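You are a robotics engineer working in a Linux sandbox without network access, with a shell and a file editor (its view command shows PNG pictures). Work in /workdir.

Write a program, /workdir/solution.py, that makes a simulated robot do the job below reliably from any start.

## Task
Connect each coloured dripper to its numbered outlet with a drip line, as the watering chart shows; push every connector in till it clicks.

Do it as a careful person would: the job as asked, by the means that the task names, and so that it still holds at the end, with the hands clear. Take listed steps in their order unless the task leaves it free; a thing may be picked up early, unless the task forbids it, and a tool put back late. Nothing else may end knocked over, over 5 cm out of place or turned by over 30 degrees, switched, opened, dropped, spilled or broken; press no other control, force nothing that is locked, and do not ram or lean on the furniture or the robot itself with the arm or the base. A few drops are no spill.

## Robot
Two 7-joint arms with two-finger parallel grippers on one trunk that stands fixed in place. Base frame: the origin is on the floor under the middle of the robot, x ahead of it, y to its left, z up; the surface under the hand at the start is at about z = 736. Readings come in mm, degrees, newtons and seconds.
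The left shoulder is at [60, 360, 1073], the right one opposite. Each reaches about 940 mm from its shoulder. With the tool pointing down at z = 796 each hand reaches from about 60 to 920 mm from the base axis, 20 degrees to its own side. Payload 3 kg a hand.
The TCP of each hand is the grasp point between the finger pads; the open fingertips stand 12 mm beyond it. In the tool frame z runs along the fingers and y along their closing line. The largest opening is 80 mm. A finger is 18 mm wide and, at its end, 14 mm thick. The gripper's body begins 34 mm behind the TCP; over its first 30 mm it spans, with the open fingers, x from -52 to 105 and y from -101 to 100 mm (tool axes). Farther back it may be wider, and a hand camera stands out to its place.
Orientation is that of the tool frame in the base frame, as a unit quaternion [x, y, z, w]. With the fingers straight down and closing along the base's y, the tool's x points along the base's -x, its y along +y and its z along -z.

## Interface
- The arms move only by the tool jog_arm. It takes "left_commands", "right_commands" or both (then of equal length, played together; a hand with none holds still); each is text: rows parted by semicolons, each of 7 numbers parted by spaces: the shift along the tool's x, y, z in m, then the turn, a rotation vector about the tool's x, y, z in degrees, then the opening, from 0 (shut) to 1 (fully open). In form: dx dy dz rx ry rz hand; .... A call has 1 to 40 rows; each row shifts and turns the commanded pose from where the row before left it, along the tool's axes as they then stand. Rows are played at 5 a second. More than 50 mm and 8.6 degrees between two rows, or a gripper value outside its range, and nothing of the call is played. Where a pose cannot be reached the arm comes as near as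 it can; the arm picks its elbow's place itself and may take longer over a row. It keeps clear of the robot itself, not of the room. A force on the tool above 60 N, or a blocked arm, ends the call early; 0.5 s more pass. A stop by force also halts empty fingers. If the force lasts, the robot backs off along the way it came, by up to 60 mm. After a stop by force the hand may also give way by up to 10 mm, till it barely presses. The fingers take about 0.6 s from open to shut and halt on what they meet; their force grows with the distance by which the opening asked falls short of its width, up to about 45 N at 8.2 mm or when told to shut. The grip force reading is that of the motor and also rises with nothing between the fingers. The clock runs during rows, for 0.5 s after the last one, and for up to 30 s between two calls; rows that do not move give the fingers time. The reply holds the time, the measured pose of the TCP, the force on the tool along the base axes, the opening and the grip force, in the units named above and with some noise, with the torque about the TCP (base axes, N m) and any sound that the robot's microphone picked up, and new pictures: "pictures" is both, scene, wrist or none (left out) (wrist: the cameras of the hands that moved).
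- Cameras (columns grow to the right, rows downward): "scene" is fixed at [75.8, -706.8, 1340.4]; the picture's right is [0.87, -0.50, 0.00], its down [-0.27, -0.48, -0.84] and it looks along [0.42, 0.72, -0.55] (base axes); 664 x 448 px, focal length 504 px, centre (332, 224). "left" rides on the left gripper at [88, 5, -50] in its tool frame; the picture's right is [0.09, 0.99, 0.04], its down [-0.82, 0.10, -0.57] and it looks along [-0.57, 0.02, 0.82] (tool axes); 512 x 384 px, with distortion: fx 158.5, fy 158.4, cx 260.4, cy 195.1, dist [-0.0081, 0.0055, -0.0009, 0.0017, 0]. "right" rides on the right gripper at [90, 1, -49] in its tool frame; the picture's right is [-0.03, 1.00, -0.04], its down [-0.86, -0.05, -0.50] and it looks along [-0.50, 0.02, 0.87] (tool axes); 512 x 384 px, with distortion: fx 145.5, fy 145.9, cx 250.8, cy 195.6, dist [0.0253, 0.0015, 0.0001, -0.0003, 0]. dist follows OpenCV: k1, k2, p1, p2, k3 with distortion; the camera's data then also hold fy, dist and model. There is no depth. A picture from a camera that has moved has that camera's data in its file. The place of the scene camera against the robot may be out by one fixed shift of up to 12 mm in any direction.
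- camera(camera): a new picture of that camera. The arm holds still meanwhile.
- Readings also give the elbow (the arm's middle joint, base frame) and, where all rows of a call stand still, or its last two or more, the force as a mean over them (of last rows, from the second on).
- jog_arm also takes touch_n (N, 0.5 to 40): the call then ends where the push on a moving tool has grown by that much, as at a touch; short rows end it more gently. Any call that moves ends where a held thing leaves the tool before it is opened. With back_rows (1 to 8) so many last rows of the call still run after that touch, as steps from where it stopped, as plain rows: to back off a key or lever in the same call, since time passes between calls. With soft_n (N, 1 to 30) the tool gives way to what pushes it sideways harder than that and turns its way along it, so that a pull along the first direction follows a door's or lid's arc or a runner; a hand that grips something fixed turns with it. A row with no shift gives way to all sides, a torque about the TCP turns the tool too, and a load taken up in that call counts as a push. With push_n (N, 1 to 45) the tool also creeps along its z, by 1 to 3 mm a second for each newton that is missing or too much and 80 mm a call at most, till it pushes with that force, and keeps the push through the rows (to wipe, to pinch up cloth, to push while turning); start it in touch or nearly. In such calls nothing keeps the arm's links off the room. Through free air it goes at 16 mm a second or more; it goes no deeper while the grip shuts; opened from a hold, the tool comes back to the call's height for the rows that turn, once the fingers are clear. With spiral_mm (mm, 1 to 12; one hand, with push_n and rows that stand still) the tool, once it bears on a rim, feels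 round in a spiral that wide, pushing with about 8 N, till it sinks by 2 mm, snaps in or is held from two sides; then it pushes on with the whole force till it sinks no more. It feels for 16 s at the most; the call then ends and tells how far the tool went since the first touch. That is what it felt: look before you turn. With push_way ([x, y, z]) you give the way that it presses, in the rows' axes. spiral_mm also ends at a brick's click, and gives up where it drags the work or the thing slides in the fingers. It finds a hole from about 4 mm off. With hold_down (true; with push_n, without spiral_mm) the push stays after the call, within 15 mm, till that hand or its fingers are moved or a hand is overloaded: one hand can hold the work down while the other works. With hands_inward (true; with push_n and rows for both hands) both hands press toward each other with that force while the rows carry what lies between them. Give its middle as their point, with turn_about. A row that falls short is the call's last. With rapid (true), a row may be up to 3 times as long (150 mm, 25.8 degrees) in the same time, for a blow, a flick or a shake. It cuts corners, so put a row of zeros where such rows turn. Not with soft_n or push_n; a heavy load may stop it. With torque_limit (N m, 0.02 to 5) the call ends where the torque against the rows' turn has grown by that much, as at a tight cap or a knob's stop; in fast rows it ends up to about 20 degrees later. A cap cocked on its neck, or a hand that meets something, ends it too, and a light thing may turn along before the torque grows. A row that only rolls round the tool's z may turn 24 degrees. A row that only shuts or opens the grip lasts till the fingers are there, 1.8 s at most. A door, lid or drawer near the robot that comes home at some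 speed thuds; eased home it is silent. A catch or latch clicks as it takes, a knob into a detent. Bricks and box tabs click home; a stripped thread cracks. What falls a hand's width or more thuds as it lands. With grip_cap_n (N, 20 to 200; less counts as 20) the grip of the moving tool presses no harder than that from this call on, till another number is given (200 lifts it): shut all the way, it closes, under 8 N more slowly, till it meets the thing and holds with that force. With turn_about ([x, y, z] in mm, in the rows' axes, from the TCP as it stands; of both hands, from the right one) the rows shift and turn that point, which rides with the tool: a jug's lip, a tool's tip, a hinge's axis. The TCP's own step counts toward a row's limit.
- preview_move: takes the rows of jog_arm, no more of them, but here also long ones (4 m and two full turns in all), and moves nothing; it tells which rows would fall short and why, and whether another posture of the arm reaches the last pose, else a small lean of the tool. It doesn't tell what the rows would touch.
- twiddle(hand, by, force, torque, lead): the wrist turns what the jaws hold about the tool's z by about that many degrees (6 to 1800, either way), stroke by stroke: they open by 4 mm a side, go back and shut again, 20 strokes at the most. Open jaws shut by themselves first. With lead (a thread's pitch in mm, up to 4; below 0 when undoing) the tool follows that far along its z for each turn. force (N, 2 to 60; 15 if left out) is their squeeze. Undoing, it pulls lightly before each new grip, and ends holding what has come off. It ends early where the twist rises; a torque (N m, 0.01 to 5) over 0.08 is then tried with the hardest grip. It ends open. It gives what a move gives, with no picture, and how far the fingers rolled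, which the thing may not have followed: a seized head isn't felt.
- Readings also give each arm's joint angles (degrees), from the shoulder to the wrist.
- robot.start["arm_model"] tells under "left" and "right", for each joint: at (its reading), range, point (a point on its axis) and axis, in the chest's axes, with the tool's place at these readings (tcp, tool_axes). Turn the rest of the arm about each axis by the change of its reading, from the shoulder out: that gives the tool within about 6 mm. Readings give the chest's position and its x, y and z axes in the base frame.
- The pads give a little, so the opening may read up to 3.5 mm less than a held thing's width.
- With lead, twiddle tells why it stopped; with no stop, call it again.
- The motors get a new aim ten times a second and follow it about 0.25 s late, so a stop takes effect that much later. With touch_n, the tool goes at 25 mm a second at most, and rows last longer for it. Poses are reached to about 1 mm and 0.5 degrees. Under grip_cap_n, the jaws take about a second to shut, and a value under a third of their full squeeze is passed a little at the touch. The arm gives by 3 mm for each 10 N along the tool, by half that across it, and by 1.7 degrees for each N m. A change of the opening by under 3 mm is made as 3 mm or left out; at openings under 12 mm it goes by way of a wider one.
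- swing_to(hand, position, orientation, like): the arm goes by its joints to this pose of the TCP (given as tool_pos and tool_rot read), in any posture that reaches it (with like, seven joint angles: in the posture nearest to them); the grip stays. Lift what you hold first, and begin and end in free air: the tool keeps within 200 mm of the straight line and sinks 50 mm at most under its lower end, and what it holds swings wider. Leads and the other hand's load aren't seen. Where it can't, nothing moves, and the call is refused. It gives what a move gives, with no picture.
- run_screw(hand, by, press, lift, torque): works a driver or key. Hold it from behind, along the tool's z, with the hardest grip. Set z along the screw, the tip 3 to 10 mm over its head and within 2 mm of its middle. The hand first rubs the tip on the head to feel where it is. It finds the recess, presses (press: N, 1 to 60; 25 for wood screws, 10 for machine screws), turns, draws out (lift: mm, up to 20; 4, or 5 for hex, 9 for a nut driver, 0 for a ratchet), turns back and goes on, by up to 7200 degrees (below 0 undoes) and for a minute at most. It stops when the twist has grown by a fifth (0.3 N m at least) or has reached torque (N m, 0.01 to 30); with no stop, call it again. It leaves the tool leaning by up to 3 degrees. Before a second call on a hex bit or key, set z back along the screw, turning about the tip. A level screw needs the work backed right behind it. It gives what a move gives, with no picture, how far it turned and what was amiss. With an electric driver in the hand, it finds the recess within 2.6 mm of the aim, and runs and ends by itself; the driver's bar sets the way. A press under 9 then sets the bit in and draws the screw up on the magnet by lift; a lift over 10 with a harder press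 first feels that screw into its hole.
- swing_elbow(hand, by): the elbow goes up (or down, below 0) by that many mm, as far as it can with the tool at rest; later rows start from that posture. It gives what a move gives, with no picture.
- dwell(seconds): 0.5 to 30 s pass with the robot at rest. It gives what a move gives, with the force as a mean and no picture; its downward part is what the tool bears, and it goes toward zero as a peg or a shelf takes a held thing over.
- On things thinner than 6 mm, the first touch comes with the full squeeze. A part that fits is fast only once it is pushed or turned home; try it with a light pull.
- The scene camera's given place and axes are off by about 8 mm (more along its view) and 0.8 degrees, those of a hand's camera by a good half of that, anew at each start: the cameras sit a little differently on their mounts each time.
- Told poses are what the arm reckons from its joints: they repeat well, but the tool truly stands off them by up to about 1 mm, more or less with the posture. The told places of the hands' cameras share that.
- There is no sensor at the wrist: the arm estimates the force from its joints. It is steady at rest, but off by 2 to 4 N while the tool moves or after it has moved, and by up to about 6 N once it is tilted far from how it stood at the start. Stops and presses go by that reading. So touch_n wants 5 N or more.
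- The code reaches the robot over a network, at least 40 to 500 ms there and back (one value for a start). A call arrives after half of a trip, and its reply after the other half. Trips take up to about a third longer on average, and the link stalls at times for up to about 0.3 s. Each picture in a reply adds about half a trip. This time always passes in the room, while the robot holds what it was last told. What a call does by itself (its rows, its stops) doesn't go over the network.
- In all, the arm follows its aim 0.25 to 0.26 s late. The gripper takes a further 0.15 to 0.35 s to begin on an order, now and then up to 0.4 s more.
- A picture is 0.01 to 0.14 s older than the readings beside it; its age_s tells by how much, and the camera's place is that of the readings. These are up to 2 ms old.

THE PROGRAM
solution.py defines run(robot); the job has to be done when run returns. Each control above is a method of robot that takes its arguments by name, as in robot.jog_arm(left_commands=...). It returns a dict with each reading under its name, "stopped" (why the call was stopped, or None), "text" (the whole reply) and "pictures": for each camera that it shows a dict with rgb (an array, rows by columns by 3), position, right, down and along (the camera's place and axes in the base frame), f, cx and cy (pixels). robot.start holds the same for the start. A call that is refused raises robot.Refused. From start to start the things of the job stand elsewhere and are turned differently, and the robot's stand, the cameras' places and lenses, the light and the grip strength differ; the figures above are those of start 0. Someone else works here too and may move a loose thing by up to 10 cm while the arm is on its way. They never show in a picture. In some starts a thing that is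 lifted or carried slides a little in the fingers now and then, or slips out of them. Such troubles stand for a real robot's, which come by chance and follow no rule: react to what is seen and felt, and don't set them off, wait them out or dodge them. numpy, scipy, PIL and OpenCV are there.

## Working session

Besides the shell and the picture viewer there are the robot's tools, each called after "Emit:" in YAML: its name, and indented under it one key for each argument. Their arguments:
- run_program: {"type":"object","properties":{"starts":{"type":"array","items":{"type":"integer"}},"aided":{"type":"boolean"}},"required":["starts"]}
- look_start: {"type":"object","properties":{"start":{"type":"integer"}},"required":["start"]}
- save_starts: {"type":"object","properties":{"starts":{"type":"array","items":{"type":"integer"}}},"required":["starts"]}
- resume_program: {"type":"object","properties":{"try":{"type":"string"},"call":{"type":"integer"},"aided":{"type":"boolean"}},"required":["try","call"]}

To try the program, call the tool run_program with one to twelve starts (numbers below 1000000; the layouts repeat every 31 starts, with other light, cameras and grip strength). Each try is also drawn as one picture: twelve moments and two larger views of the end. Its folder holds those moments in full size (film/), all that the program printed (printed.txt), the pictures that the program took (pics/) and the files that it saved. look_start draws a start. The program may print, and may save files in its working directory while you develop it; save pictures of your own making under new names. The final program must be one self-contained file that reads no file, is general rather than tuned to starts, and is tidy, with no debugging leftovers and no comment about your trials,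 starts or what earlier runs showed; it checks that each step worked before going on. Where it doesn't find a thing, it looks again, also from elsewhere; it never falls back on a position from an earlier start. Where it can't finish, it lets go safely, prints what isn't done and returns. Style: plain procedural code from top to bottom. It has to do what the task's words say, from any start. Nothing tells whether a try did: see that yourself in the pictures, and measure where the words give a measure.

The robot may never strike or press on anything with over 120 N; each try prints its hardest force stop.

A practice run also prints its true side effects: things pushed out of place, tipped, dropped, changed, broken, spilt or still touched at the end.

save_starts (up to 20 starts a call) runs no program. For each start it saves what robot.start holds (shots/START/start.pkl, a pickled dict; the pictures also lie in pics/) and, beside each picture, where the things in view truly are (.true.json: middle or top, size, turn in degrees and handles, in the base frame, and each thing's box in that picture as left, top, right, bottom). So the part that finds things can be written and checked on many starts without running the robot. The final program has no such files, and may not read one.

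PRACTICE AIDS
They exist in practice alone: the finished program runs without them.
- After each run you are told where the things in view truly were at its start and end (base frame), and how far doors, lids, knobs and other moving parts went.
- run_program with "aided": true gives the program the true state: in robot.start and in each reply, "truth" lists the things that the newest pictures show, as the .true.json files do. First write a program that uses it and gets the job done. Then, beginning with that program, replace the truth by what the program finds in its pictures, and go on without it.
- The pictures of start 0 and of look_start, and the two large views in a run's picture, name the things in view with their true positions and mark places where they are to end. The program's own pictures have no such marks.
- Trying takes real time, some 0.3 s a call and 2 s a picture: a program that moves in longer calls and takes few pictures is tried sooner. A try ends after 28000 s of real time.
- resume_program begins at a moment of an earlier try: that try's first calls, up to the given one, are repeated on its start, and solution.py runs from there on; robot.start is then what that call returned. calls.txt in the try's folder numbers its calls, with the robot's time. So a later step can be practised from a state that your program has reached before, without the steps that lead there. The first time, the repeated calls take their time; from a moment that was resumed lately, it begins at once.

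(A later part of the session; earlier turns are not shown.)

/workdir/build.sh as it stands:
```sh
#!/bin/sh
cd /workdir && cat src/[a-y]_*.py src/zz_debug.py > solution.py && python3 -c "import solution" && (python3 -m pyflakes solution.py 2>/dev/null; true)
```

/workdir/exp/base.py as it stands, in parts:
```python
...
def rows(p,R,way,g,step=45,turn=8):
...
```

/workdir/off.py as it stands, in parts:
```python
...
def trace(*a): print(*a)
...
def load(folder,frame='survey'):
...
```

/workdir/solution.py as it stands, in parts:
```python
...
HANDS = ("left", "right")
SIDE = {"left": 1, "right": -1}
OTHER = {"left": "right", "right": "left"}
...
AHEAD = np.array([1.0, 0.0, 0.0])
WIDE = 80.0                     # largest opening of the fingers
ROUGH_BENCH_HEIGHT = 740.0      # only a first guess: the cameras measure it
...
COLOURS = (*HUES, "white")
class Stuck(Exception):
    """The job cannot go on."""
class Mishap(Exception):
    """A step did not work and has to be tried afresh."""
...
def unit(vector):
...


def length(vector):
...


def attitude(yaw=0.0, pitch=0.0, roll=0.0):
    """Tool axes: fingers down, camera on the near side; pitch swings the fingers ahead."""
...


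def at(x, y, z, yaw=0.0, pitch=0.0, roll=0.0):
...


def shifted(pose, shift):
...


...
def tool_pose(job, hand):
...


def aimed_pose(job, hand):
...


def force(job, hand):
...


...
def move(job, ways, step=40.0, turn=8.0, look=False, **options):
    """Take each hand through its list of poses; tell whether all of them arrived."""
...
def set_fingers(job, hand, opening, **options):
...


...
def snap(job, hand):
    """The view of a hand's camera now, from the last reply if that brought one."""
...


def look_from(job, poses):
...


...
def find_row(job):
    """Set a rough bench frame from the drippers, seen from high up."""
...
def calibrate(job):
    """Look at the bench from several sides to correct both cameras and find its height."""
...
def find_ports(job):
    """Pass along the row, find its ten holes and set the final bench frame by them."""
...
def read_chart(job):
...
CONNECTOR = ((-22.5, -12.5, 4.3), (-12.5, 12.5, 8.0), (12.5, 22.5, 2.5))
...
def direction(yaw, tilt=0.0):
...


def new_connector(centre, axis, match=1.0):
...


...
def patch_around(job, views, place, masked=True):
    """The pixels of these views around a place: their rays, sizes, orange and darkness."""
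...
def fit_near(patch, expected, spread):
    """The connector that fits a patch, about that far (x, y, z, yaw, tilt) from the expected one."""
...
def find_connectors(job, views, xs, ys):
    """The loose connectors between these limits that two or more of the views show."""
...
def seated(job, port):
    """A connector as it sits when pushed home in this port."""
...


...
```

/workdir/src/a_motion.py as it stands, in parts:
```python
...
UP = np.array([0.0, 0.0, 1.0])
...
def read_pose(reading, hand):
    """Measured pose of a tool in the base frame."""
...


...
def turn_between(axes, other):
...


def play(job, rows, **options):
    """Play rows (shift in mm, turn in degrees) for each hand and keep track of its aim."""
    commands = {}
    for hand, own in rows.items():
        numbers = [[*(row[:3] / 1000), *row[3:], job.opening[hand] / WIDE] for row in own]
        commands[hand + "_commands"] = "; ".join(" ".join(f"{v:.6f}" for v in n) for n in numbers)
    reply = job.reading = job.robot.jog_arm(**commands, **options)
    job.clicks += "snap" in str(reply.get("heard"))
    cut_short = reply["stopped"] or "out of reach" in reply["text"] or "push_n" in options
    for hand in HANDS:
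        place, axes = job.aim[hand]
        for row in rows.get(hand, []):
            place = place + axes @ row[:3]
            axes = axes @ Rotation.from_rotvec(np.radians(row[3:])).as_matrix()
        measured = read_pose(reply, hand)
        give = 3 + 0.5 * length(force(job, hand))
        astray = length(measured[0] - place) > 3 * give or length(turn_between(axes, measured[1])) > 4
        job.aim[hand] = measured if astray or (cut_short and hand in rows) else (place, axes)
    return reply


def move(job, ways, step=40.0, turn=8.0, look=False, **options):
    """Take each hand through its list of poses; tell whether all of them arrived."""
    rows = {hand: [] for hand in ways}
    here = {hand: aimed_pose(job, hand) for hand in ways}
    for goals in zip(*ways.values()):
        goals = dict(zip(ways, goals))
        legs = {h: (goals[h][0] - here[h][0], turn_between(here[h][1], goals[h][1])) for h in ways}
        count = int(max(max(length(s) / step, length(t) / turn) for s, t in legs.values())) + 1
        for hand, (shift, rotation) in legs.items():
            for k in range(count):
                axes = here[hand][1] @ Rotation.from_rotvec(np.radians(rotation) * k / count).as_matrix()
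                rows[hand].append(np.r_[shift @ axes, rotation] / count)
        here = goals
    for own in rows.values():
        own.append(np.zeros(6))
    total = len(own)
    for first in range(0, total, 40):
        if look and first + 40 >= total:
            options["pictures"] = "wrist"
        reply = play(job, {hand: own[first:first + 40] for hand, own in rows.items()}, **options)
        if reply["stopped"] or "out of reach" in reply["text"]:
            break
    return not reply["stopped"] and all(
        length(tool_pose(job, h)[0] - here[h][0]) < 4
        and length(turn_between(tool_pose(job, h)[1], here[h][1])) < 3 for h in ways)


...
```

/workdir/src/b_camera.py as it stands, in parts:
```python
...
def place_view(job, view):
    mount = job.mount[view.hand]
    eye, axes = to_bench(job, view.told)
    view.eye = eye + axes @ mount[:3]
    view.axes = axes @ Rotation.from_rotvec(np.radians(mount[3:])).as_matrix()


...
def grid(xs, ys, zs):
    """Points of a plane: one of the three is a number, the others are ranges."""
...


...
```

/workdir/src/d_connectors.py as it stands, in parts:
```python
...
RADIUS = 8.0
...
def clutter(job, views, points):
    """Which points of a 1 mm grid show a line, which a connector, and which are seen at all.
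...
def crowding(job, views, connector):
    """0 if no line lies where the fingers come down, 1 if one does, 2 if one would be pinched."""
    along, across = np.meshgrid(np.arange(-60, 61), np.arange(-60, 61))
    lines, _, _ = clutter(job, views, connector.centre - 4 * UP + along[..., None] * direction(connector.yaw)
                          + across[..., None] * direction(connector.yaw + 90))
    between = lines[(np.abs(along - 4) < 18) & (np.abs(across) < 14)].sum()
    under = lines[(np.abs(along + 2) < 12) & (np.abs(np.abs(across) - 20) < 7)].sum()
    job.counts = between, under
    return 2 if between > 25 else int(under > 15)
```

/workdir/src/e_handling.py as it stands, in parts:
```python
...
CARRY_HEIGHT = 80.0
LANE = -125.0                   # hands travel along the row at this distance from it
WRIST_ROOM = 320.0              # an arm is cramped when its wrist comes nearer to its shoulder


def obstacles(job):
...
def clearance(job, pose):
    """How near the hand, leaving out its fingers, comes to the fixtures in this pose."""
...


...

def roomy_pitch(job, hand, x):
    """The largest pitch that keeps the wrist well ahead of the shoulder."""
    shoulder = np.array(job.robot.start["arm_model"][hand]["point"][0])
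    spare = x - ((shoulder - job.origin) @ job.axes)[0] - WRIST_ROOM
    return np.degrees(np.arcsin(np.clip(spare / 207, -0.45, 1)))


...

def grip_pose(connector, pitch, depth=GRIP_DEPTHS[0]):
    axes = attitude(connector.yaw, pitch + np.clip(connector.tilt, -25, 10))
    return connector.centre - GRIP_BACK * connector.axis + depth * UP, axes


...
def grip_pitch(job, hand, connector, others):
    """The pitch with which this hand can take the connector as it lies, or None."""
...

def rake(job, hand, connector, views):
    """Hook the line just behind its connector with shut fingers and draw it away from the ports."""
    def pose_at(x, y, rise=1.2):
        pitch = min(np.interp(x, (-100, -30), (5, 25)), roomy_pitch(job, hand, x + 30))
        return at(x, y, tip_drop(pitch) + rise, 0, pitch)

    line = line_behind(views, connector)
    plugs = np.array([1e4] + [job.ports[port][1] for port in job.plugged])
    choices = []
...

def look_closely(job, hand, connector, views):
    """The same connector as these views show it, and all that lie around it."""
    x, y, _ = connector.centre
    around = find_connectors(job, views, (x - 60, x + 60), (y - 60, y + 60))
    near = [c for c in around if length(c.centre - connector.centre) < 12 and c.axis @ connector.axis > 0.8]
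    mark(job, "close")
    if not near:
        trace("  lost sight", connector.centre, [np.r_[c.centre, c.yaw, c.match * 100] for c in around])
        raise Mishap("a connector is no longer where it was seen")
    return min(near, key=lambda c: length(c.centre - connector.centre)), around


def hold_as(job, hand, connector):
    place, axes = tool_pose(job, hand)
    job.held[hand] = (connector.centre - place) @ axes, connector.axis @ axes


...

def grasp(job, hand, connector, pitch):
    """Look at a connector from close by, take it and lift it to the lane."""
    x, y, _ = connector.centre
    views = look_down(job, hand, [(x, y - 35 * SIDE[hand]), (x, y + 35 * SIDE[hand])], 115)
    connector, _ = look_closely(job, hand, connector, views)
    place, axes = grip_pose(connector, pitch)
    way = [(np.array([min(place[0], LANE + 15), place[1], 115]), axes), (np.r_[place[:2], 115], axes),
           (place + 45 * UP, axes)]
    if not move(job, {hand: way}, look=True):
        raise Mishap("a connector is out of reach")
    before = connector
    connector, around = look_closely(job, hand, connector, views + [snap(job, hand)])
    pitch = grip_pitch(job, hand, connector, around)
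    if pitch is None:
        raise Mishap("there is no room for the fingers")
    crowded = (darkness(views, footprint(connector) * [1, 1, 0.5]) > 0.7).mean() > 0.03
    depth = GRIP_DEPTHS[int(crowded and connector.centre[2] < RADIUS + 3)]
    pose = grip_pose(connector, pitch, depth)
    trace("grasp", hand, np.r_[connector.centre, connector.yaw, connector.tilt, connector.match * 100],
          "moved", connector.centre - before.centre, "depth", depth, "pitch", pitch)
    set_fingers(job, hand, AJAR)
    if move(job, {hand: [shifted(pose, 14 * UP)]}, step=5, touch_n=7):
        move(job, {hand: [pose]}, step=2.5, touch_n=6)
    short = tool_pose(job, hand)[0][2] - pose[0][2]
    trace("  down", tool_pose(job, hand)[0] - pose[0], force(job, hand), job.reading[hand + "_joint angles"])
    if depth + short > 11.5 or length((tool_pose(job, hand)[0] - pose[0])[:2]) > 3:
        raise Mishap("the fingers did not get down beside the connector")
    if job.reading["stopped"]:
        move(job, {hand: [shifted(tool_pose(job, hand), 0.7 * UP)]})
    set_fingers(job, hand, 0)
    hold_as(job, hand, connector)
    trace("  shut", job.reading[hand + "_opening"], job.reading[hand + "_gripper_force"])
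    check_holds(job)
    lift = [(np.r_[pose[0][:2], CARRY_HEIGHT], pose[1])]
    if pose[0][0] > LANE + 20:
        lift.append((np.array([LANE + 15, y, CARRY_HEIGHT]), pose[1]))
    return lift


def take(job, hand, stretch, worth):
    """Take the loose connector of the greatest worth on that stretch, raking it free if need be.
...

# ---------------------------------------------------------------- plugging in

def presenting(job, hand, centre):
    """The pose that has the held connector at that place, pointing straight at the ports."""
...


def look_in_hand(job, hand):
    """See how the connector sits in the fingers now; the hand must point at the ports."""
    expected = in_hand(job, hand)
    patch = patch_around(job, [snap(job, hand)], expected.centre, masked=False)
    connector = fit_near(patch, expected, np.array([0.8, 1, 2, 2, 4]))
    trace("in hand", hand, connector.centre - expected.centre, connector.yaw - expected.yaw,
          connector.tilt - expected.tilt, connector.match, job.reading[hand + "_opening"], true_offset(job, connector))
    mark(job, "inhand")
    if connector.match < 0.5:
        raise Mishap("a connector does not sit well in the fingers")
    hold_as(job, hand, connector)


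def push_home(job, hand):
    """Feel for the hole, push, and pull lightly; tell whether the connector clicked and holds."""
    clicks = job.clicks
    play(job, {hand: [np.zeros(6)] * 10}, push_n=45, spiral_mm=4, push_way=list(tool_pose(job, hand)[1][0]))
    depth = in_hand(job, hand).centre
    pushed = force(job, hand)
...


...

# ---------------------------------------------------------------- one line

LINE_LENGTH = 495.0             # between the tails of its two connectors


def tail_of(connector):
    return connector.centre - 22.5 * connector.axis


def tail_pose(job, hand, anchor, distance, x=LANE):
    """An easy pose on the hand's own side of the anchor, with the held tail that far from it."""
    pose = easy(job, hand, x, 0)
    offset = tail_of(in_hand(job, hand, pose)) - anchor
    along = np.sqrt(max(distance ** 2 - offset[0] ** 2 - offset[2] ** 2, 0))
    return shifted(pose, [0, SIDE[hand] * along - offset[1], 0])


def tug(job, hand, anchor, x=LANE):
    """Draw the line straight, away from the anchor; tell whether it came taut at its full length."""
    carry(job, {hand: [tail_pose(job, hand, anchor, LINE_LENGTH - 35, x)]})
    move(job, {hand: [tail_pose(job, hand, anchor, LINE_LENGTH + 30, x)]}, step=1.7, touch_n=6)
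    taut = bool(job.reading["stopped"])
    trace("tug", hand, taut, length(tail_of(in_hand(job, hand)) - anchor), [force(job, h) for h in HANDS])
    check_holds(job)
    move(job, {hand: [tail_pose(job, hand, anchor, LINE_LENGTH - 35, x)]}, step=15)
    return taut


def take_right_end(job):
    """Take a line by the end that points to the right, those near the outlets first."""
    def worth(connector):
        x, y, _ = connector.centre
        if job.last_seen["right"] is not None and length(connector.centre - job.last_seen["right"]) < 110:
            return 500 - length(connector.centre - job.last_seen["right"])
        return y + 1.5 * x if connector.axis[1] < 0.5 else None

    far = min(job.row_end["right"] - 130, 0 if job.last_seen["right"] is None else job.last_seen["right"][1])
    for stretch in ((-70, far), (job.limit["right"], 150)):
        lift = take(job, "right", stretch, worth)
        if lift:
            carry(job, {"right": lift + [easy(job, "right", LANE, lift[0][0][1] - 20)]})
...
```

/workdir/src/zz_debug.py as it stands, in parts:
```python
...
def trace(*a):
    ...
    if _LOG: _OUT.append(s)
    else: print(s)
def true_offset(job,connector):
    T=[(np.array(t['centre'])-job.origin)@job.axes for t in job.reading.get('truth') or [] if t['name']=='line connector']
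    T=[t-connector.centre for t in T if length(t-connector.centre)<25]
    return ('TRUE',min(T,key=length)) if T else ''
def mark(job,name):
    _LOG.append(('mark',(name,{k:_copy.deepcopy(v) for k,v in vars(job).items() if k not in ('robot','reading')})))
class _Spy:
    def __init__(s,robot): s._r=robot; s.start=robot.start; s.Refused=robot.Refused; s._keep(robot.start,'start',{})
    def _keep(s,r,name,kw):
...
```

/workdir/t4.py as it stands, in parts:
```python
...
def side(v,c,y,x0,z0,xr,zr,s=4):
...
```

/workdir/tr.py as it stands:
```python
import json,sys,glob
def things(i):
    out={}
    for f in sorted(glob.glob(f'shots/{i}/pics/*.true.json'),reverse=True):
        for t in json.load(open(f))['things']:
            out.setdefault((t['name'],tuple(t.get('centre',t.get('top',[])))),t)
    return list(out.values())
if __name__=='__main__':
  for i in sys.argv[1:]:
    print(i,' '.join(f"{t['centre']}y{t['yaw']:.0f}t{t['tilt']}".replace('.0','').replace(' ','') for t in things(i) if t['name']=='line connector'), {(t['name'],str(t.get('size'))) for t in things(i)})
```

View /workdir/v/b.png

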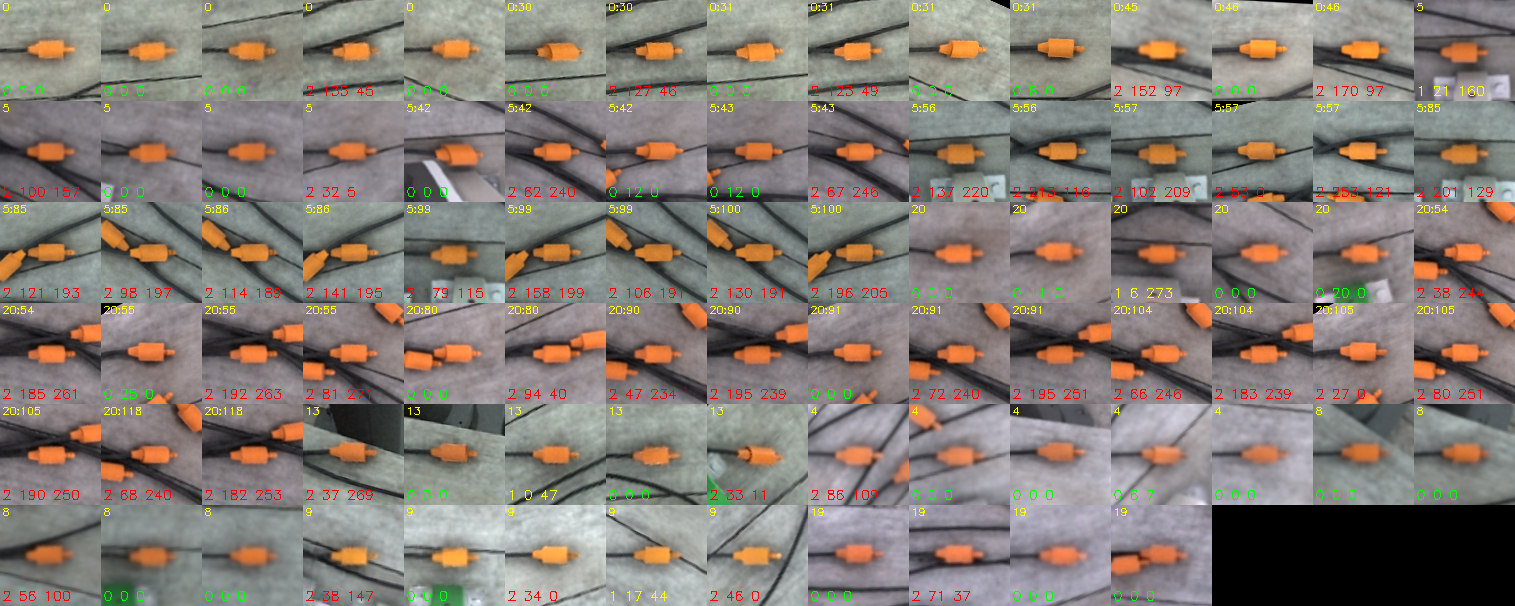

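```bash
cd /workdir && cp -r src exp/src_v1 && python3 - <<'EOF'
p='/workdir/src/d_connectors.py'; s=open(p).read()
s=s.replace("""    job.counts = between, under
    return 2 if between > 25 else int(under > 15)
""","""    return 2 if between + min(under, 25) > 60 else int(under > 15)
""")
s+='''def clear_spot(job, views, cost):
    """A bare spot on the bench to lay a connector on; cost tells how unhandy each point is."""
    ys = [view.eye[1] for view in views]
    points = grid(np.arange(-265, -70), np.arange(min(ys) - 170, max(ys) + 170), 4)
    lines, orange, seen = clutter(job, views, points)
    room = ndimage.distance_transform_edt(~ndimage.maximum_filter(lines | orange | ~seen, (1, 45)))
    worth = np.minimum(room, 45) - cost(points) - np.maximum(np.abs(points[..., 0] + 170) - 45, 0) ** 2 / 15
    best = np.unravel_index(worth.argmax(), worth.shape)
    trace("spot", points[best], "room", room[best], "worth", worth[best])
    return points[best] * [1, 1, 0] + RADIUS * UP


'''
open(p,'w').write(s)

p='/workdir/src/a_motion.py'; s=open(p).read()
a=s.index("    cut_short = reply"); b=s.index("    return reply\n")
s=s[:a]+'''    cut_short = reply["stopped"] or "out of reach" in reply["text"] or "push_n" in options
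    for hand in rows:
        place, axes = job.aim[hand]
        for row in rows[hand]:
            place = place + axes @ row[:3]
            axes = turned(axes, row[3:])
        measured, trust = read_pose(reply, hand), 1.0 if cut_short else 0.5
        job.aim[hand] = (place + trust * (measured[0] - place), turned(axes, trust * turn_between(axes, measured[1])))
'''+s[b:]
s=s.replace('''def play(job, rows''','''def turned(axes, turn):
    return axes @ Rotation.from_rotvec(np.radians(turn)).as_matrix()


def play(job, rows''')
s=s.replace("""                axes = here[hand][1] @ Rotation.from_rotvec(np.radians(rotation) * k / count).as_matrix()
                rows[hand].append(np.r_[shift @ axes, rotation] / count)
""","""                rows[hand].append(np.r_[shift @ turned(here[hand][1], rotation * k / count), rotation] / count)
""")
s=s.replace("here[h][0]) < 4\n","here[h][0]) < 6\n")
open(p,'w').write(s)
p='/workdir/src/b_camera.py'; s=open(p).read()
s=s.replace("axes @ Rotation.from_rotvec(np.radians(mount[3:])).as_matrix()","turned(axes, mount[3:])")
open(p,'w').write(s)
EOF
python3 - <<'EOF'
import pickle,numpy as np
np.set_printoptions(precision=1,suppress=True,linewidth=200)
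F=pickle.load(open('/workdir/frames.pkl','rb'))
print(type(F), list(F.items())[:1] if isinstance(F,dict) else F[:1])
st=pickle.load(open('/workdir/shots/0/start.pkl','rb'))
print(st['arm_model']['right'])
EOF
cat kin.py | head -60
```

```text
<class 'dict'> [(0, (array([599.4, -39.4]), array([1., 0.]), array([-0.,  1.])))]
{'at': [12.63, -13.95, 7.72, 128.05, 2.06, 65.86, 19.2], 'range': [[-164.0, 164.0], [-99.0, 99.0], [-164.0, 164.0], [6.0, 174.0], [-164.0, 164.0], [-33.0, 179.0], [-209.0, 119.0]], 'point': [[60.0, -360.0, 0.0], [60.0, -360.0, 0.0], [-14.3, -376.6, 306.7], [60.7, -348.5, 326.4], [422.2, -218.9, 244.1], [422.2, -218.9, 244.1], [505.1, -189.8, 137.0]], 'axis': [[0.0, 0.0, 1.0], [-0.2186, 0.9758, 0.0], [-0.2352, -0.0527, 0.9705], [-0.3439, 0.9385, -0.0324], [0.8609, 0.3013, -0.4101], [-0.3302, 0.9439, 0.0003], [-0.0013, -0.0001, -1.0]], 'slides': [False, False, False, False, False, False, False], 'tcp': [505.0, -189.8, 37.0], 'tool_axes': [[-1.0, -0.0014, 0.0013], [-0.0014, 1.0, -0.0001], [-0.0013, -0.0001, -1.0]]}
from off import *
from tr import things
def chain(model,q):
    R=np.eye(3);t=np.zeros(3);pts=[];axs=[]
    rots=Rotation.from_rotvec(np.array(model['axis'])*np.radians(q-np.array(model['at']))[:,None]).as_matrix()
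    for p,a,r in zip(np.array(model['point']),np.array(model['axis']),rots):
        pts.append(R@p+t);axs.append(R@a)
        t=t+R@(p-r@p);R=R@r
    return R@np.array(model['tcp'])+t+[0,0,1073],R@np.array(model['tool_axes']).T,np.array(pts)+[0,0,1073],np.array(axs)
def ik(model,pose,q0,margin=4):
    lo,hi=np.array(model['range']).T
    def res(q):
        p,R,pts,_=chain(model,q)
        return np.r_[p-pose[0],3*turn_between(R,pose[1]),0.004*(pts[3,2]-1400),0.001*(q-q0)]
    f=least_squares(res,np.clip(q0,lo+margin+1,hi-margin-1),bounds=(lo+margin,hi-margin),max_nfev=60,ftol=1e-4)
    return (f.x,chain(model,f.x)[2][3]) if length(f.fun[:6])<1 else None
def layout(i):
    F=pickle.load(open('frames.pkl','rb'))
    o,ex,ey=F[i]; T=things(i)
    lines=[t for t in T if t['name']=='drip line']; out=[]
    for t in T:
        if t['name']!='line connector': continue
        c=np.array(t['centre']); ks=[np.array(k) for l in lines for k in l.get('corners',[]) if 17<np.linalg.norm(np.array(k)-c)<24]
        if not ks: continue
        a=(c-ks[0])[:2]
        out.append(dict(c=c,yaw=np.degrees(np.arctan2(a[1],a[0])),rel=np.array([(c[:2]-o)@ex,(c[:2]-o)@ey]),ryaw=np.degrees(np.arctan2(a@ey,a@ex))))
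    return o,np.degrees(np.arctan2(ex[1],ex[0])),sorted(out,key=lambda d:-d['rel'][1])
M=pickle.load(open('shots/0/start.pkl','rb'))['arm_model']
def analytic(hand,pose,q7s=np.arange(-204,116,3.0)):
    """all (q7, elbow, q4,q5,q6) for the pose"""
    S=np.array([60,SIDE[hand]*360,1073.]); p,R=pose; out=[]
    top=p-207.2*R[:,2]
    for q7 in q7s:
        a=np.radians(q7); f=-R[:,0]*np.cos(a)-R[:,1]*np.sin(a)   # direction wrist centre -> top
        W=top-88*f; n=np.cross(-R[:,2],f)      # joint 6 axis
        d=length(W-S)
        l1,l2=np.hypot(316,82.5),np.hypot(384,82.5)
        c=(l1*l1+l2*l2-d*d)/(2*l1*l2)
        if abs(c)>1: continue
        q4=180-np.degrees(np.arccos(c))+14.63+12.13
        if q4>171: continue
        b=np.arccos((l2*l2+d*d-l1*l1)/(2*l2*d)); ang=b+np.radians(12.13)
        u=(S-W)/d; up=u-(u@n)*n
        if np.cos(ang)>length(up): continue
        for sg in (1,-1):
            g=sg*np.arccos(np.cos(ang)/length(up)); fa=unit(up)*np.cos(g)+np.cross(n,unit(up))*np.sin(g)  # wrist -> back along forearm
            side=unit(fa-(fa@u)*u); E=W+l2*(u*np.cos(b)+side*np.sin(b))
            n4=np.cross(u,side)
            q5=np.degrees(np.arctan2(np.cross(n4,n)@fa,n4@n))
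            q6=np.degrees(np.arctan2(-fa@f,-fa@R[:,2]))
            ua=Rotation.from_rotvec(-n4*np.radians(14.63)).apply(unit(E-S))
            q2=np.degrees(np.arccos(ua[2]))
            if abs(q5)<160 and -29<q6<175 and q2<95: out.append((q7,E,q4,q5,q6,q2))
    return out
if __name__=='__main__':
    q=np.array([86,48,-37,97,20,53,114.]); p,R,pts,_=chain(M['left'],q); print(pts[3],analytic('left',(p,R),[114]))
    for i in list(range(31))+[48,51,5000]:
        try: o,yaw,L=layout(i)
        except KeyError: continue
        if not L: continue
```

```bash
cd /workdir && python3 - <<'EOF'
s=open('/workdir/src/e_handling.py').read()
head=s[:s.index("def roomy_pitch")]
rake=s[s.index("def rake("):s.index("def look_closely")]
head+='''def shoulder(job, hand):
    start = job.robot.start
    return (np.add(start["chest position"], start["arm_model"][hand]["point"][0]) - job.origin) @ job.axes


def roomy_pitch(job, hand, x, aside=0.0):
    """The largest pitch that keeps the wrist, which is that far aside, well ahead of the shoulder."""
    ahead = np.sqrt(max(WRIST_ROOM ** 2 - aside ** 2, TRUNK_ROOM ** 2))
    return np.degrees(np.arcsin(np.clip((x - shoulder(job, hand)[0] - ahead) / 207, -0.45, 0.75)))


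def leaning(yaw, lean):
    """Tool axes for that yaw, with the fingers then swung toward the ports."""
    return Rotation.from_euler("y", -lean, degrees=True).as_matrix() @ attitude(yaw)


def easy(job, hand, x, y, z=CARRY_HEIGHT, outward=35):
    """A pose that is easy on the arm; unless told, the hand points a little outward."""
    return np.array([x, y, z], float), leaning(outward * SIDE[hand], min(roomy_pitch(job, hand, x), 0))


def raise_elbow(job, hand):
    job.reading = job.robot.swing_elbow(hand=hand, by=400)


def withdraw(job, hand):
    """Lift an empty hand straight up, bring it back to the lane and ease the arm."""
    place, axes = aimed_pose(job, hand)
    z = max(place[2], 115)
    move(job, {hand: [(np.r_[place[:2], z], axes), (np.array([LANE, place[1], z]), axes)]})
    job.opening[hand] = WIDE
    move(job, {hand: [easy(job, hand, LANE + 25, place[1], z + 15, 0)]})
    raise_elbow(job, hand)


def park(job, hand):
    """Take an empty hand out of the other one's way."""
    rest = easy(job, hand, -90, job.limit[hand] - SIDE[hand] * 70, 190, 0)
    if length(tool_pose(job, hand)[0] - rest[0]) > 10:
        withdraw(job, hand)
        move(job, {hand: [rest]})


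def look_down(job, hand, places, height=180):
    """Views from straight above these places."""
    job.opening[hand] = WIDE
    pitch = -30 if height > 150 else -15
    return [look_from(job, {hand: at(np.clip(x + 60, -150, -50), np.clip(y, *sorted(job.limit.values())),
                                     height, 0, pitch)})[0] for x, y in places]


def survey(job, hand, first, last):
    """The loose connectors on that stretch of the bench, and the views that show them."""
    ys = sorted((first, last), key=lambda y: abs(y - tool_pose(job, hand)[0][1]))
    ys = np.linspace(*ys, int(abs(last - first) / 135) + 2)
    views = look_down(job, hand, [(-135 + 20 * (-1) ** k, y) for k, y in enumerate(ys)])
    span = max(min(ys) - 110, job.limit["right"] - 45), min(max(ys) + 110, job.limit["left"] + 50)
    found = find_connectors(job, views, (-315, 90), span)
    trace("survey", hand, [np.r_[c.centre, c.yaw, c.match * 100].round().astype(int) for c in found])
    mark(job, "survey")
    return found, views


'''
open('/workdir/src/e_room.py','w').write(head.replace("""to its shoulder
""","""to its shoulder
TRUNK_ROOM = 210.0              # a wrist that is this far ahead of the shoulders clears the trunk
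"""))
take='''# ---------------------------------------------------------------- carrying a connector

def hold_as(job, hand, connector):
    place, axes = tool_pose(job, hand)
    job.held[hand] = (connector.centre - place) @ axes, connector.axis @ axes


def in_hand(job, hand, pose=None):
    """The held connector, with the tool where it is or in that pose."""
    place, axes = pose or tool_pose(job, hand)
    return new_connector(place + axes @ job.held[hand][0], axes @ job.held[hand][1])


def tail_of(connector):
    return connector.centre + CONNECTOR[0][0] * connector.axis


def give_up(job, hand, why):
    """This hand's hold is of no more use: what it has will be laid down."""
    job.held[hand] = None
    raise Mishap(why)


def check_holds(job):
    for hand in HANDS:
        if job.held[hand]:
            job.last_seen[hand] = in_hand(job, hand).centre
            if not 12.5 < job.reading[hand + "_opening"] < 16.8:
                trace("  opening", hand, job.reading[hand + "_opening"])
                give_up(job, hand, f"the {hand} hand has no proper hold of its connector")


def carry(job, ways, touch=13):
    """Move with a connector in hand, feeling for a snag."""
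    for goals in zip(*ways.values()):
        for _ in range(3):
            arrived = move(job, {hand: [goal] for hand, goal in zip(ways, goals)}, step=15, turn=6, touch_n=touch)
            check_holds(job)
            if arrived:
                break
            trace("  carry halted", [(tool_pose(job, h)[0], g[0], force(job, h)) for h, g in zip(ways, goals)])
            if "out of reach" in job.reading["text"]:
                for hand in HANDS:
                    raise_elbow(job, hand)
        else:
            give_up(job, min(ways), "a hand could not bring its connector where it should go")


def lower_and_release(job, hand, pose):
    """Go over that pose on the bench, down into it, and let go."""
    for goal, step in ((shifted(pose, 40 * UP), 15), (pose, 4)):
        for touch in (8, 14, 20):
            if move(job, {hand: [goal]}, step=step, touch_n=touch) or tool_pose(job, hand)[0][2] < pose[0][2] + 18:
                break
            goal[0][:2] = pose[0][:2] = tool_pose(job, hand)[0][:2]
    job.held[hand] = None
    job.last_seen[hand] = tool_pose(job, hand)[0]
    set_fingers(job, hand, max(AJAR, job.reading[hand + "_opening"] + 8))


def lay_down(job, hand):
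    """Put whatever the hand has on the bench, away from the ports, and get clear."""
    job.held[hand] = None
    x, y, z = tool_pose(job, hand)[0]
    if job.opening[hand] == 0 and job.reading[hand + "_opening"] > 2 and z > 30:
        y = np.clip(y + SIDE[hand] * max(z - 140, 0), *sorted(job.limit.values()))
        lower_and_release(job, hand, easy(job, hand, np.clip(x, -170, LANE - 15), y, 22))
    elif job.opening[hand] < AJAR:
        set_fingers(job, hand, max(AJAR, job.reading[hand + "_opening"] + 8))
    park(job, hand)


# ---------------------------------------------------------------- taking a connector

GRIP_PITCHES = (15, 23)         # the hand leans back from the connector, to clear the stalks
GRIP_DEPTHS = (7.5, 10.0)       # of the axis under the TCP: on a bare bench, and among lines
GRIP_BACK = 4.5                 # the fingers take the body behind its middle
AJAR = 24.0


'''+s[s.index("def grip_pose"):s.index("def rake(")]+rake+s[s.index("def look_closely"):s.index("def hold_as")]+'''def grasp(job, hand, connector, pitch):
    """Look at a connector from close by, take it and lift it; tell how crowded it lay."""
    x, y, _ = connector.centre
    views = look_down(job, hand, [(x, y - 35 * SIDE[hand]), (x, y + 35 * SIDE[hand])], 115)
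    connector, _ = look_closely(job, hand, connector, views)
    place, axes = grip_pose(connector, pitch)
    way = [(np.array([min(place[0], LANE + 15), place[1], 115]), axes), (np.r_[place[:2], 115], axes),
           (place + 45 * UP, axes)]
    if not move(job, {hand: way}, look=True):
        raise Mishap("a connector is out of reach")
    connector, around = look_closely(job, hand, connector, views + [snap(job, hand)])
    pitch = grip_pitch(job, hand, connector, around)
    if pitch is None:
        raise Mishap("there is no room for the fingers")
    crowded = crowding(job, views, connector)
    depth = GRIP_DEPTHS[min(crowded, 1)]
    pose = grip_pose(connector, pitch, depth)
    trace("grasp", hand, np.r_[connector.centre, connector.yaw, connector.tilt, connector.match * 100],
          "crowded", crowded, "pitch", pitch, true_offset(job, connector))
    job.opening[hand] = AJAR
    move(job, {hand: [shifted(pose, 30 * UP)]}, step=3)
    if move(job, {hand: [shifted(pose, 12 * UP)]}, step=5, touch_n=7):
        move(job, {hand: [pose]}, step=2.5, touch_n=6)
    short = tool_pose(job, hand)[0] - pose[0]
    trace("  down", short, force(job, hand), np.round(job.reading[hand + "_joint angles"]))
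    if depth + short[2] > 11.7 or length(short[:2]) > 3.5:
        raise Mishap("the fingers did not get down beside the connector")
    if job.reading["stopped"]:
        move(job, {hand: [shifted(tool_pose(job, hand), 0.7 * UP)]})
    set_fingers(job, hand, 0)
    hold_as(job, hand, connector)
    trace("  shut", job.reading[hand + "_opening"], job.reading[hand + "_gripper_force"])
    check_holds(job)
    lift = [(np.r_[pose[0][:2], CARRY_HEIGHT - 20], pose[1])]
    if pose[0][0] > LANE + 20:
        lift = [shifted(lift[0], 20 * UP), (np.array([LANE + 15, y, CARRY_HEIGHT]), pose[1])]
    carry(job, {hand: lift})
    return crowded


def trouble_with(job, views, connector, pitch):
    """A measure of the extra work that it takes to get this connector."""
    x, y, _ = connector.centre
    if pitch:
        return (0, 60, 220)[crowding(job, views, connector)]
    lines, orange, _ = clutter(job, views, grid(np.arange(-260, 0), y + np.arange(-60, 61), 4))
    swept = (lines | orange)[100:max(int(x) + 245, 101), 60]
    return 120 + 130 * ndimage.label(swept)[1]


def take(job, hand, stretch, worth, anchor=None):
    """Take the loose connector of the greatest worth on that stretch; give the views of the stretch.

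    One that lies too near the ports is raked free first. One that lies against another
    line is first set down on a bare spot, within the line's reach of the anchor.
    """
    def cost(points):
        strain = 0 if anchor is None else np.maximum(length(points - anchor) - LINE_LENGTH + 10, 0)
        return length(points - connector.centre - 60 * connector.axis) / 10 + strain

    moved_to, shifts = None, 0
    for _ in range(7):
        found, views = survey(job, hand, *stretch)
        ranked = []
        for connector in found:
            failures = sum(length(connector.centre - place) < 15 for place in job.failed_at)
            pitch = grip_pitch(job, hand, connector, found) if failures < 2 else None
            if worth(connector) is not None and failures < 3 and (pitch or connector.centre[0] > -200):
                again = moved_to is not None and length((connector.centre - moved_to) * [0.4, 1, 0]) < 25
                score = worth(connector) - trouble_with(job, views, connector, pitch) - 150 * failures + 200 * again
                ranked.append((score, pitch, connector))
        trace("  ranked", [(int(s), p, int(c.centre[1])) for s, p, c in ranked])
        if not ranked:
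            return None
        _, pitch, connector = max(ranked, key=lambda entry: entry[0])
        job.failed_at.append(connector.centre)
        if not pitch:
            rake(job, hand, connector, views)
            moved_to = np.array([LANE, connector.centre[1], 0])
        elif grasp(job, hand, connector, pitch) == 2 and shifts < 2:
            moved_to, shifts = clear_spot(job, views, cost), shifts + 1
            lower_and_release(job, hand, shifted(tool_pose(job, hand), moved_to + UP - in_hand(job, hand).centre))
            withdraw(job, hand)
        else:
            job.failed_at.pop()
            carry(job, {hand: [easy(job, hand, LANE, connector.centre[1])]})
            raise_elbow(job, hand)
            return views
    return None


'''
open('/workdir/src/f_take.py','w').write(take)
plug=s[s.index("# ---------------------------------------------------------------- plugging in"):s.index("def push_home")].replace('raise Mishap("a connector does not sit well in the fingers")','give_up(job, hand, "a connector does not sit well in the fingers")')+'''def push_in(job, hand):
    """Feel for the hole, push, and pull lightly; tell whether the connector holds."""
    play(job, {hand: [np.zeros(6)] * 10}, push_n=45, spiral_mm=4, push_way=list(tool_pose(job, hand)[1][0]))
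    depth = in_hand(job, hand).centre
    pushed = force(job, hand)
    move(job, {hand: [shifted(tool_pose(job, hand), -7 * AHEAD)]}, step=0.8, touch_n=5 + max(-pushed[0], 0))
    trace("pushed", depth, pushed, "pulled", in_hand(job, hand).centre - depth, force(job, hand), bool(job.reading["stopped"]))
    return bool(job.reading["stopped"])


def seen_in(job, hand, port):
    """The connector in this port as it looks from above, or None."""
    home = seated(job, port)
    patch = patch_around(job, look_down(job, hand, [(0, home.centre[1])], 115), home.centre)
    connector = fit_near(patch, home, np.array([6, 0.7, 0.4, 1, 1]))
    trace("seen in", port, connector.centre - home.centre, connector.match, true_offset(job, connector))
    mark(job, "seated")
    return connector if connector.match > 0.5 and connector.centre[0] > -23 else None


def let_go(job, hand):
    set_fingers(job, hand, AJAR)
    pose = tool_pose(job, hand)
    move(job, {hand: [shifted(pose, [-3, 0, 30]), shifted(pose, [-35, 0, 70])]}, step=15)


def press_home(job, hand, port, x):
    """Take a connector that stands out of its port by its tail, and push on the back of its body."""
    pose = at(x - 27, job.ports[port][1], job.ports[port][2] + 7, 0, GRIP_PITCHES[0])
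    job.opening[hand] = AJAR - 4
    move(job, {hand: [shifted(pose, [-10, 0, 40])]}, step=10)
    if move(job, {hand: [pose]}, step=5, touch_n=7):
        set_fingers(job, hand, 0)
        move(job, {hand: [shifted(pose, (8 - x) * AHEAD)]}, step=0.9, touch_n=40)
    trace("pressed", tool_pose(job, hand)[0] - pose[0], force(job, hand), job.reading[hand + "_opening"])
    let_go(job, hand)


def make_sure(job, hand, port, clicks=-1):
    """See that a connector is home, else press it again; clicks is the count before it was pushed."""
    job.plugged.discard(port)
    for presses in range(3):
        connector = seen_in(job, hand, port)
        if not connector:
            raise Mishap(f"the connector did not stay in port {port}")
        home = connector.centre[0] > seated(job, port).centre[0] - 2.5 and (job.clicks > clicks or presses > 0)
        if home or presses == 2:
            job.plugged.add(port)
            job.home[port] = home
            return
        press_home(job, hand, port, connector.centre[0])


def plug_in(job, hand, port):
    hole, clicks = job.ports[port], job.clicks
    carry(job, {hand: [presenting(job, hand, hole + [-45, 0, 35])]})
    for _ in range(3):
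        look_in_hand(job, hand)
        home = presenting(job, hand, seated(job, port).centre)
        if clearance(job, home) < 1.5 or home[1][0, 2] > 0.5 or home[0][0] + 12 * home[1][0, 2] > -7:
            trace("  no room", clearance(job, home), home[1][0, 2], home[0][0] + 12 * home[1][0, 2])
            give_up(job, hand, "a connector has slid too far in the fingers")
        ready = presenting(job, hand, hole - 28 * AHEAD)
        carry(job, {hand: [shifted(ready, [-4, 0, 18]), ready]}, touch=9)
        if push_in(job, hand):
            job.held[hand] = None
            let_go(job, hand)
            return make_sure(job, hand, port, clicks)
        carry(job, {hand: [shifted(tool_pose(job, hand), -14 * AHEAD)]}, touch=25)
    give_up(job, hand, f"the connector did not go into port {port}")


'''
open('/workdir/src/g_plug.py','w').write(plug)
line='''# ---------------------------------------------------------------- one line

LINE_LENGTH = 495.0             # between the tails of its two connectors
HANG_HEIGHT = 590.0             # of the held tail, when the line hangs clear of everything
DROOP = 40.0                    # how far a held line runs on before it hangs straight down
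LAYING = ((0, 90, 250, 495), (530, 480, 350, 130))      # held tail: way from the other end, height


def holding_up(job, hand, x, y, z, outward=0.0):
    """A pose with the held tail at that height, from which the line hangs down over (x, y)."""
    aside = length((np.array([x, y, z + 150]) - shoulder(job, hand))[1:])
    axes = leaning(outward * SIDE[hand], min(roomy_pitch(job, hand, x + 40, aside), z / 8))
    connector = in_hand(job, hand, (np.zeros(3), axes))
    droop = 2 * DROOP * np.sin(np.radians(45 - connector.tilt / 2)) * direction(connector.yaw)
    return np.array([x, y, z]) + droop - tail_of(connector), axes


def lift_clear(job, hand, reach):
    """Lift the held line from among the others till it hangs free."""
    x, y, z = tail_of(in_hand(job, hand))
    inward = [y - 300 * SIDE[hand], reach] + [job.ports[port][1] + 60 * SIDE[hand] for port in job.plugged]
    top = np.array([LANE - 20, np.clip(max(inward, key=lambda v: v * SIDE[hand]), -350, 350), HANG_HEIGHT])
    carry(job, {hand: [holding_up(job, hand, *place) for place in np.linspace([x, y, z], top, 4)[1:]]})


def lay_out(job, hand, spot):
    """Lower the hanging end onto that spot, and lay the line out toward the hand's own side."""
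    x, y = spot[0], spot[1] - 35 * SIDE[hand]
    carry(job, {hand: [holding_up(job, hand, x, y, HANG_HEIGHT)]})
    trace("hang", hand, tail_of(in_hand(job, hand)), in_hand(job, hand).tilt, true_near(job, hand, spot))
    span = min(LAYING[0][-1], abs(job.limit[hand] - y) + 20 - 40 * SIDE[hand])
    way = [holding_up(job, hand, x + (LANE - 30 - x) * aside / 600, y + aside * SIDE[hand],
                      np.interp(aside, *LAYING), aside / 12) for aside in np.linspace(0, span, 7)]
    if not move(job, {hand: way}, step=10, turn=4):
        carry(job, {hand: way[-1:]})
    check_holds(job)


def tail_pose(job, hand, anchor, distance):
    """An easy pose on the hand's own side of the anchor, with the held tail that far from it."""
    pose = easy(job, hand, LANE, 0, CARRY_HEIGHT + 25)
    offset = tail_of(in_hand(job, hand, pose)) - anchor
    along = np.sqrt(max(distance ** 2 - offset[0] ** 2 - offset[2] ** 2, 0))
    return shifted(pose, [0, SIDE[hand] * along - offset[1], 0])


def tug(job, hand, anchor):
    """Draw the line straight, away from the anchor; tell whether it came taut at its full length."""
    carry(job, {hand: [tail_pose(job, hand, anchor, LINE_LENGTH - 25)]})
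    move(job, {hand: [tail_pose(job, hand, anchor, LINE_LENGTH + 30)]}, step=1.7, touch_n=6)
    taut = bool(job.reading["stopped"])
    trace("tug", hand, taut, length(tail_of(in_hand(job, hand)) - anchor), [force(job, h) for h in HANDS])
    check_holds(job)
    move(job, {hand: [tail_pose(job, hand, anchor, LINE_LENGTH - 25)]}, step=15)
    return taut


def take_first_end(job, ports):
    """Take any loose line by one end, above all one that the next connection would cover."""
    def worth(connector):
        inward = SIDE[hand] * (job.ports[ports[hand]][1] - connector.centre[1])
        return 200 * (inward > -70) + 0.25 * inward - 400 * (SIDE[hand] * connector.axis[1] < -0.3)

    for hand, stretch in (("right", (job.row_end["right"] - 120, 20)), ("left", (job.limit["left"] - 40, 40)),
                          ("right", (job.limit["right"] + 40, -100))):
        views = take(job, hand, stretch, worth)
        if views:
            return views
        park(job, hand)
    raise Mishap("no loose line can be taken")


def take_other_end(job, holder, views):
    """Lift the held line out, lay its other end on a bare spot, take that and prove it by a tug."""
    def cost(points):
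        outside = np.maximum(np.abs(points[..., 1] - np.mean(reach)) - np.ptp(reach) / 2, 0)
        return outside + SIDE[holder] * points[..., 1] / 50

    def worth(connector):
        span = tail_of(connector) - anchor
        if length(span) < LINE_LENGTH + 20 and connector.axis @ unit(span) > -0.2:
            return -5 * length(connector.centre - spot)
        return None

    hand = OTHER[holder]
    reach = shoulder(job, holder)[1] - 450 * SIDE[holder], shoulder(job, hand)[1] - 580 * SIDE[hand]
    if not views:
        carry(job, {holder: [easy(job, holder, LANE, reach[1] + 220 * SIDE[holder])]})
        _, views = survey(job, hand, *reach)
        park(job, hand)
    spot = clear_spot(job, views, cost)
    lift_clear(job, holder, reach[0])
    lay_out(job, holder, spot)
    anchor = tail_of(in_hand(job, holder))
    if not take(job, hand, (spot[1] - 55, spot[1] + 55), worth, anchor):
        raise Mishap("the other end of the line cannot be taken")
    carry(job, {holder: [tail_pose(job, holder, tail_of(in_hand(job, hand)), LINE_LENGTH - 40)]})
    if not tug(job, "right", tail_of(in_hand(job, "left"))):
        give_up(job, hand, "the two hands had ends of different lines")


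def take_free_end(job, hand, port):
    """Take the loose end of the line that is plugged into this port, and prove it by a tug."""
    def worth(connector):
        if length(tail_of(connector) - anchor) > LINE_LENGTH + 15:
            return None
        return 0 if job.last_seen[hand] is None else -3 * length(connector.centre - job.last_seen[hand])

    anchor = tail_of(seated(job, port))
    if not take(job, hand, (anchor[1] + SIDE[hand] * 200, anchor[1] + SIDE[hand] * 450), worth, anchor):
        raise Mishap(f"the loose end of the line in port {port} cannot be taken")
    if not tug(job, hand, anchor):
        lay_down(job, hand)
        job.failed_at += [job.last_seen[hand]] * 3
        job.last_seen[hand] = None
        raise Mishap("the end that was taken belongs to another line")


def connect_once(job, ports):
    """Go on with one line from wherever it stands. ports gives the port for each hand."""
    todo = [hand for hand in HANDS if ports[hand] not in job.plugged]
    if len(todo) == 2:
        views = None if any(job.held.values()) else take_first_end(job, ports)
        take_other_end(job, "right" if job.held["right"] else "left", views)
        y = job.ports[ports["left"]][1]
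        carry(job, {"left": [easy(job, "left", LANE, y, CARRY_HEIGHT + 25)],
                    "right": [easy(job, "right", LANE, y - LINE_LENGTH + 20, CARRY_HEIGHT + 25)]})
        carry(job, {"right": [easy(job, "right", LANE + 30, y - LINE_LENGTH + 70)]})
    elif not job.held[todo[0]]:
        take_free_end(job, todo[0], ports[OTHER[todo[0]]])
    for hand in todo:
        plug_in(job, hand, ports[hand])
        park(job, hand)


def connect(job, colour):
    """Join a dripper to its outlet, beginning afresh after each mishap."""
    pair = sorted((colour, job.chart[colour]), key=lambda port: -job.ports[port][1])
    job.last_seen, job.failed_at = dict.fromkeys(HANDS), []
    for attempts_left in reversed(range(ATTEMPTS)):
        if job.plugged.issuperset(pair):
            return
        try:
            connect_once(job, dict(zip(HANDS, pair)))
        except Mishap as mishap:
            print(f"{colour}: {mishap}")
            trace("MISHAP", colour, mishap)
            for hand in HANDS:
                if not (job.held[hand] and attempts_left):
                    lay_down(job, hand)


def inspect(job):
    """Look at every port again, press home what stands out, and forget what has come out."""
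    for hand in HANDS:
        own = [port for port in job.plugged if SIDE[hand] * (job.ports[port][1] - 20) > 0]
        for port in sorted(own, key=lambda p: -SIDE[hand] * job.ports[p][1]):
            try:
                make_sure(job, hand, port)
            except Mishap as mishap:
                print(mishap)
        park(job, hand)
    mark(job, "inspect")


ATTEMPTS = 6


def run(robot):
    job = SimpleNamespace(
        robot=robot, reading=dict(robot.start, pictures={}), origin=ROUGH_BENCH_HEIGHT * UP, axes=np.eye(3),
        aim={h: read_pose(robot.start, h) for h in HANDS}, opening=dict.fromkeys(HANDS, WIDE),
        mount={h: np.zeros(6) for h in HANDS}, gain={}, held=dict.fromkeys(HANDS), clicks=0,
        chart={}, plugged=set(), home={})
    try:
        find_row(job)
        calibrate(job)
        find_ports(job)
        read_chart(job)
        mark(job, "ready")
        for hand in HANDS:
            park(job, hand)
        for colour in sorted(COLOURS, key=lambda c: -job.ports[c][1]):
            trace("=====", colour)
            connect(job, colour)
            mark(job, "line")
        inspect(job)
    except (Stuck, robot.Refused) as trouble:
        print("Cannot go on:", trouble)
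    undone = [c for c in COLOURS if not all(p in job.plugged and job.home[p] for p in (c, job.chart.get(c)))]
    print("Not connected: " + ", ".join(undone) if undone else "All five drippers are connected.")
'''
open('/workdir/src/h_line.py','w').write(line)
import os; os.remove('/workdir/src/e_handling.py')
p='/workdir/src/zz_debug.py'; d=open(p).read()
d=d.replace('''    else: print(s)
''','''    else: print(s)
    if a[0]=='MISHAP' and sum('MISHAP' in l for l in _OUT)>=_MAXM: raise Stuck('debug: too many mishaps')
    if a[0]=='=====' and sum('=====' in l for l in _OUT)>_MAXL: raise Stuck('debug: enough lines')
_MAXM=3; _MAXL=2
def true_near(job,hand,spot):
    r=job.robot.camera(camera=hand)
    T=[(np.array(t['centre'])-job.origin)@job.axes for t in r.get('truth') or [] if t['name']=='line connector']
    return [t for t in T if t[2]>25 and t[0]<-30]
''')
open(p,'w').write(d)
EOF
./build.sh; grep -n "def footprint" -A8 solution.py
```

```text
943:def footprint(connector):
944-    """Where the two fingers come down on either side of a connector."""
945-    along, across = np.meshgrid(np.arange(-12, 9, 2.0), np.r_[-27:-10:2, 11:28:2])
946-    return (connector.centre + along[..., None] * direction(connector.yaw)
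947-            + across[..., None] * direction(connector.yaw + 90))
948-
949-
950-def grip_pitch(job, hand, connector, others):
951-    """The pitch with which this hand can take the connector as it lies, or None."""
```

```bash
cd /workdir && python3 - <<'EOF'
p='/workdir/src/h_line.py'; s=open(p).read()
s=s.replace("""    carry(job, {holder: [tail_pose(job, holder, tail_of(in_hand(job, hand)), LINE_LENGTH - 40)]})
    if not tug(job, "right", tail_of(in_hand(job, "left"))):
""","""    if not tug(job, hand, anchor):
""")
open(p,'w').write(s)
EOF
./build.sh
```

```text
(no output)
```

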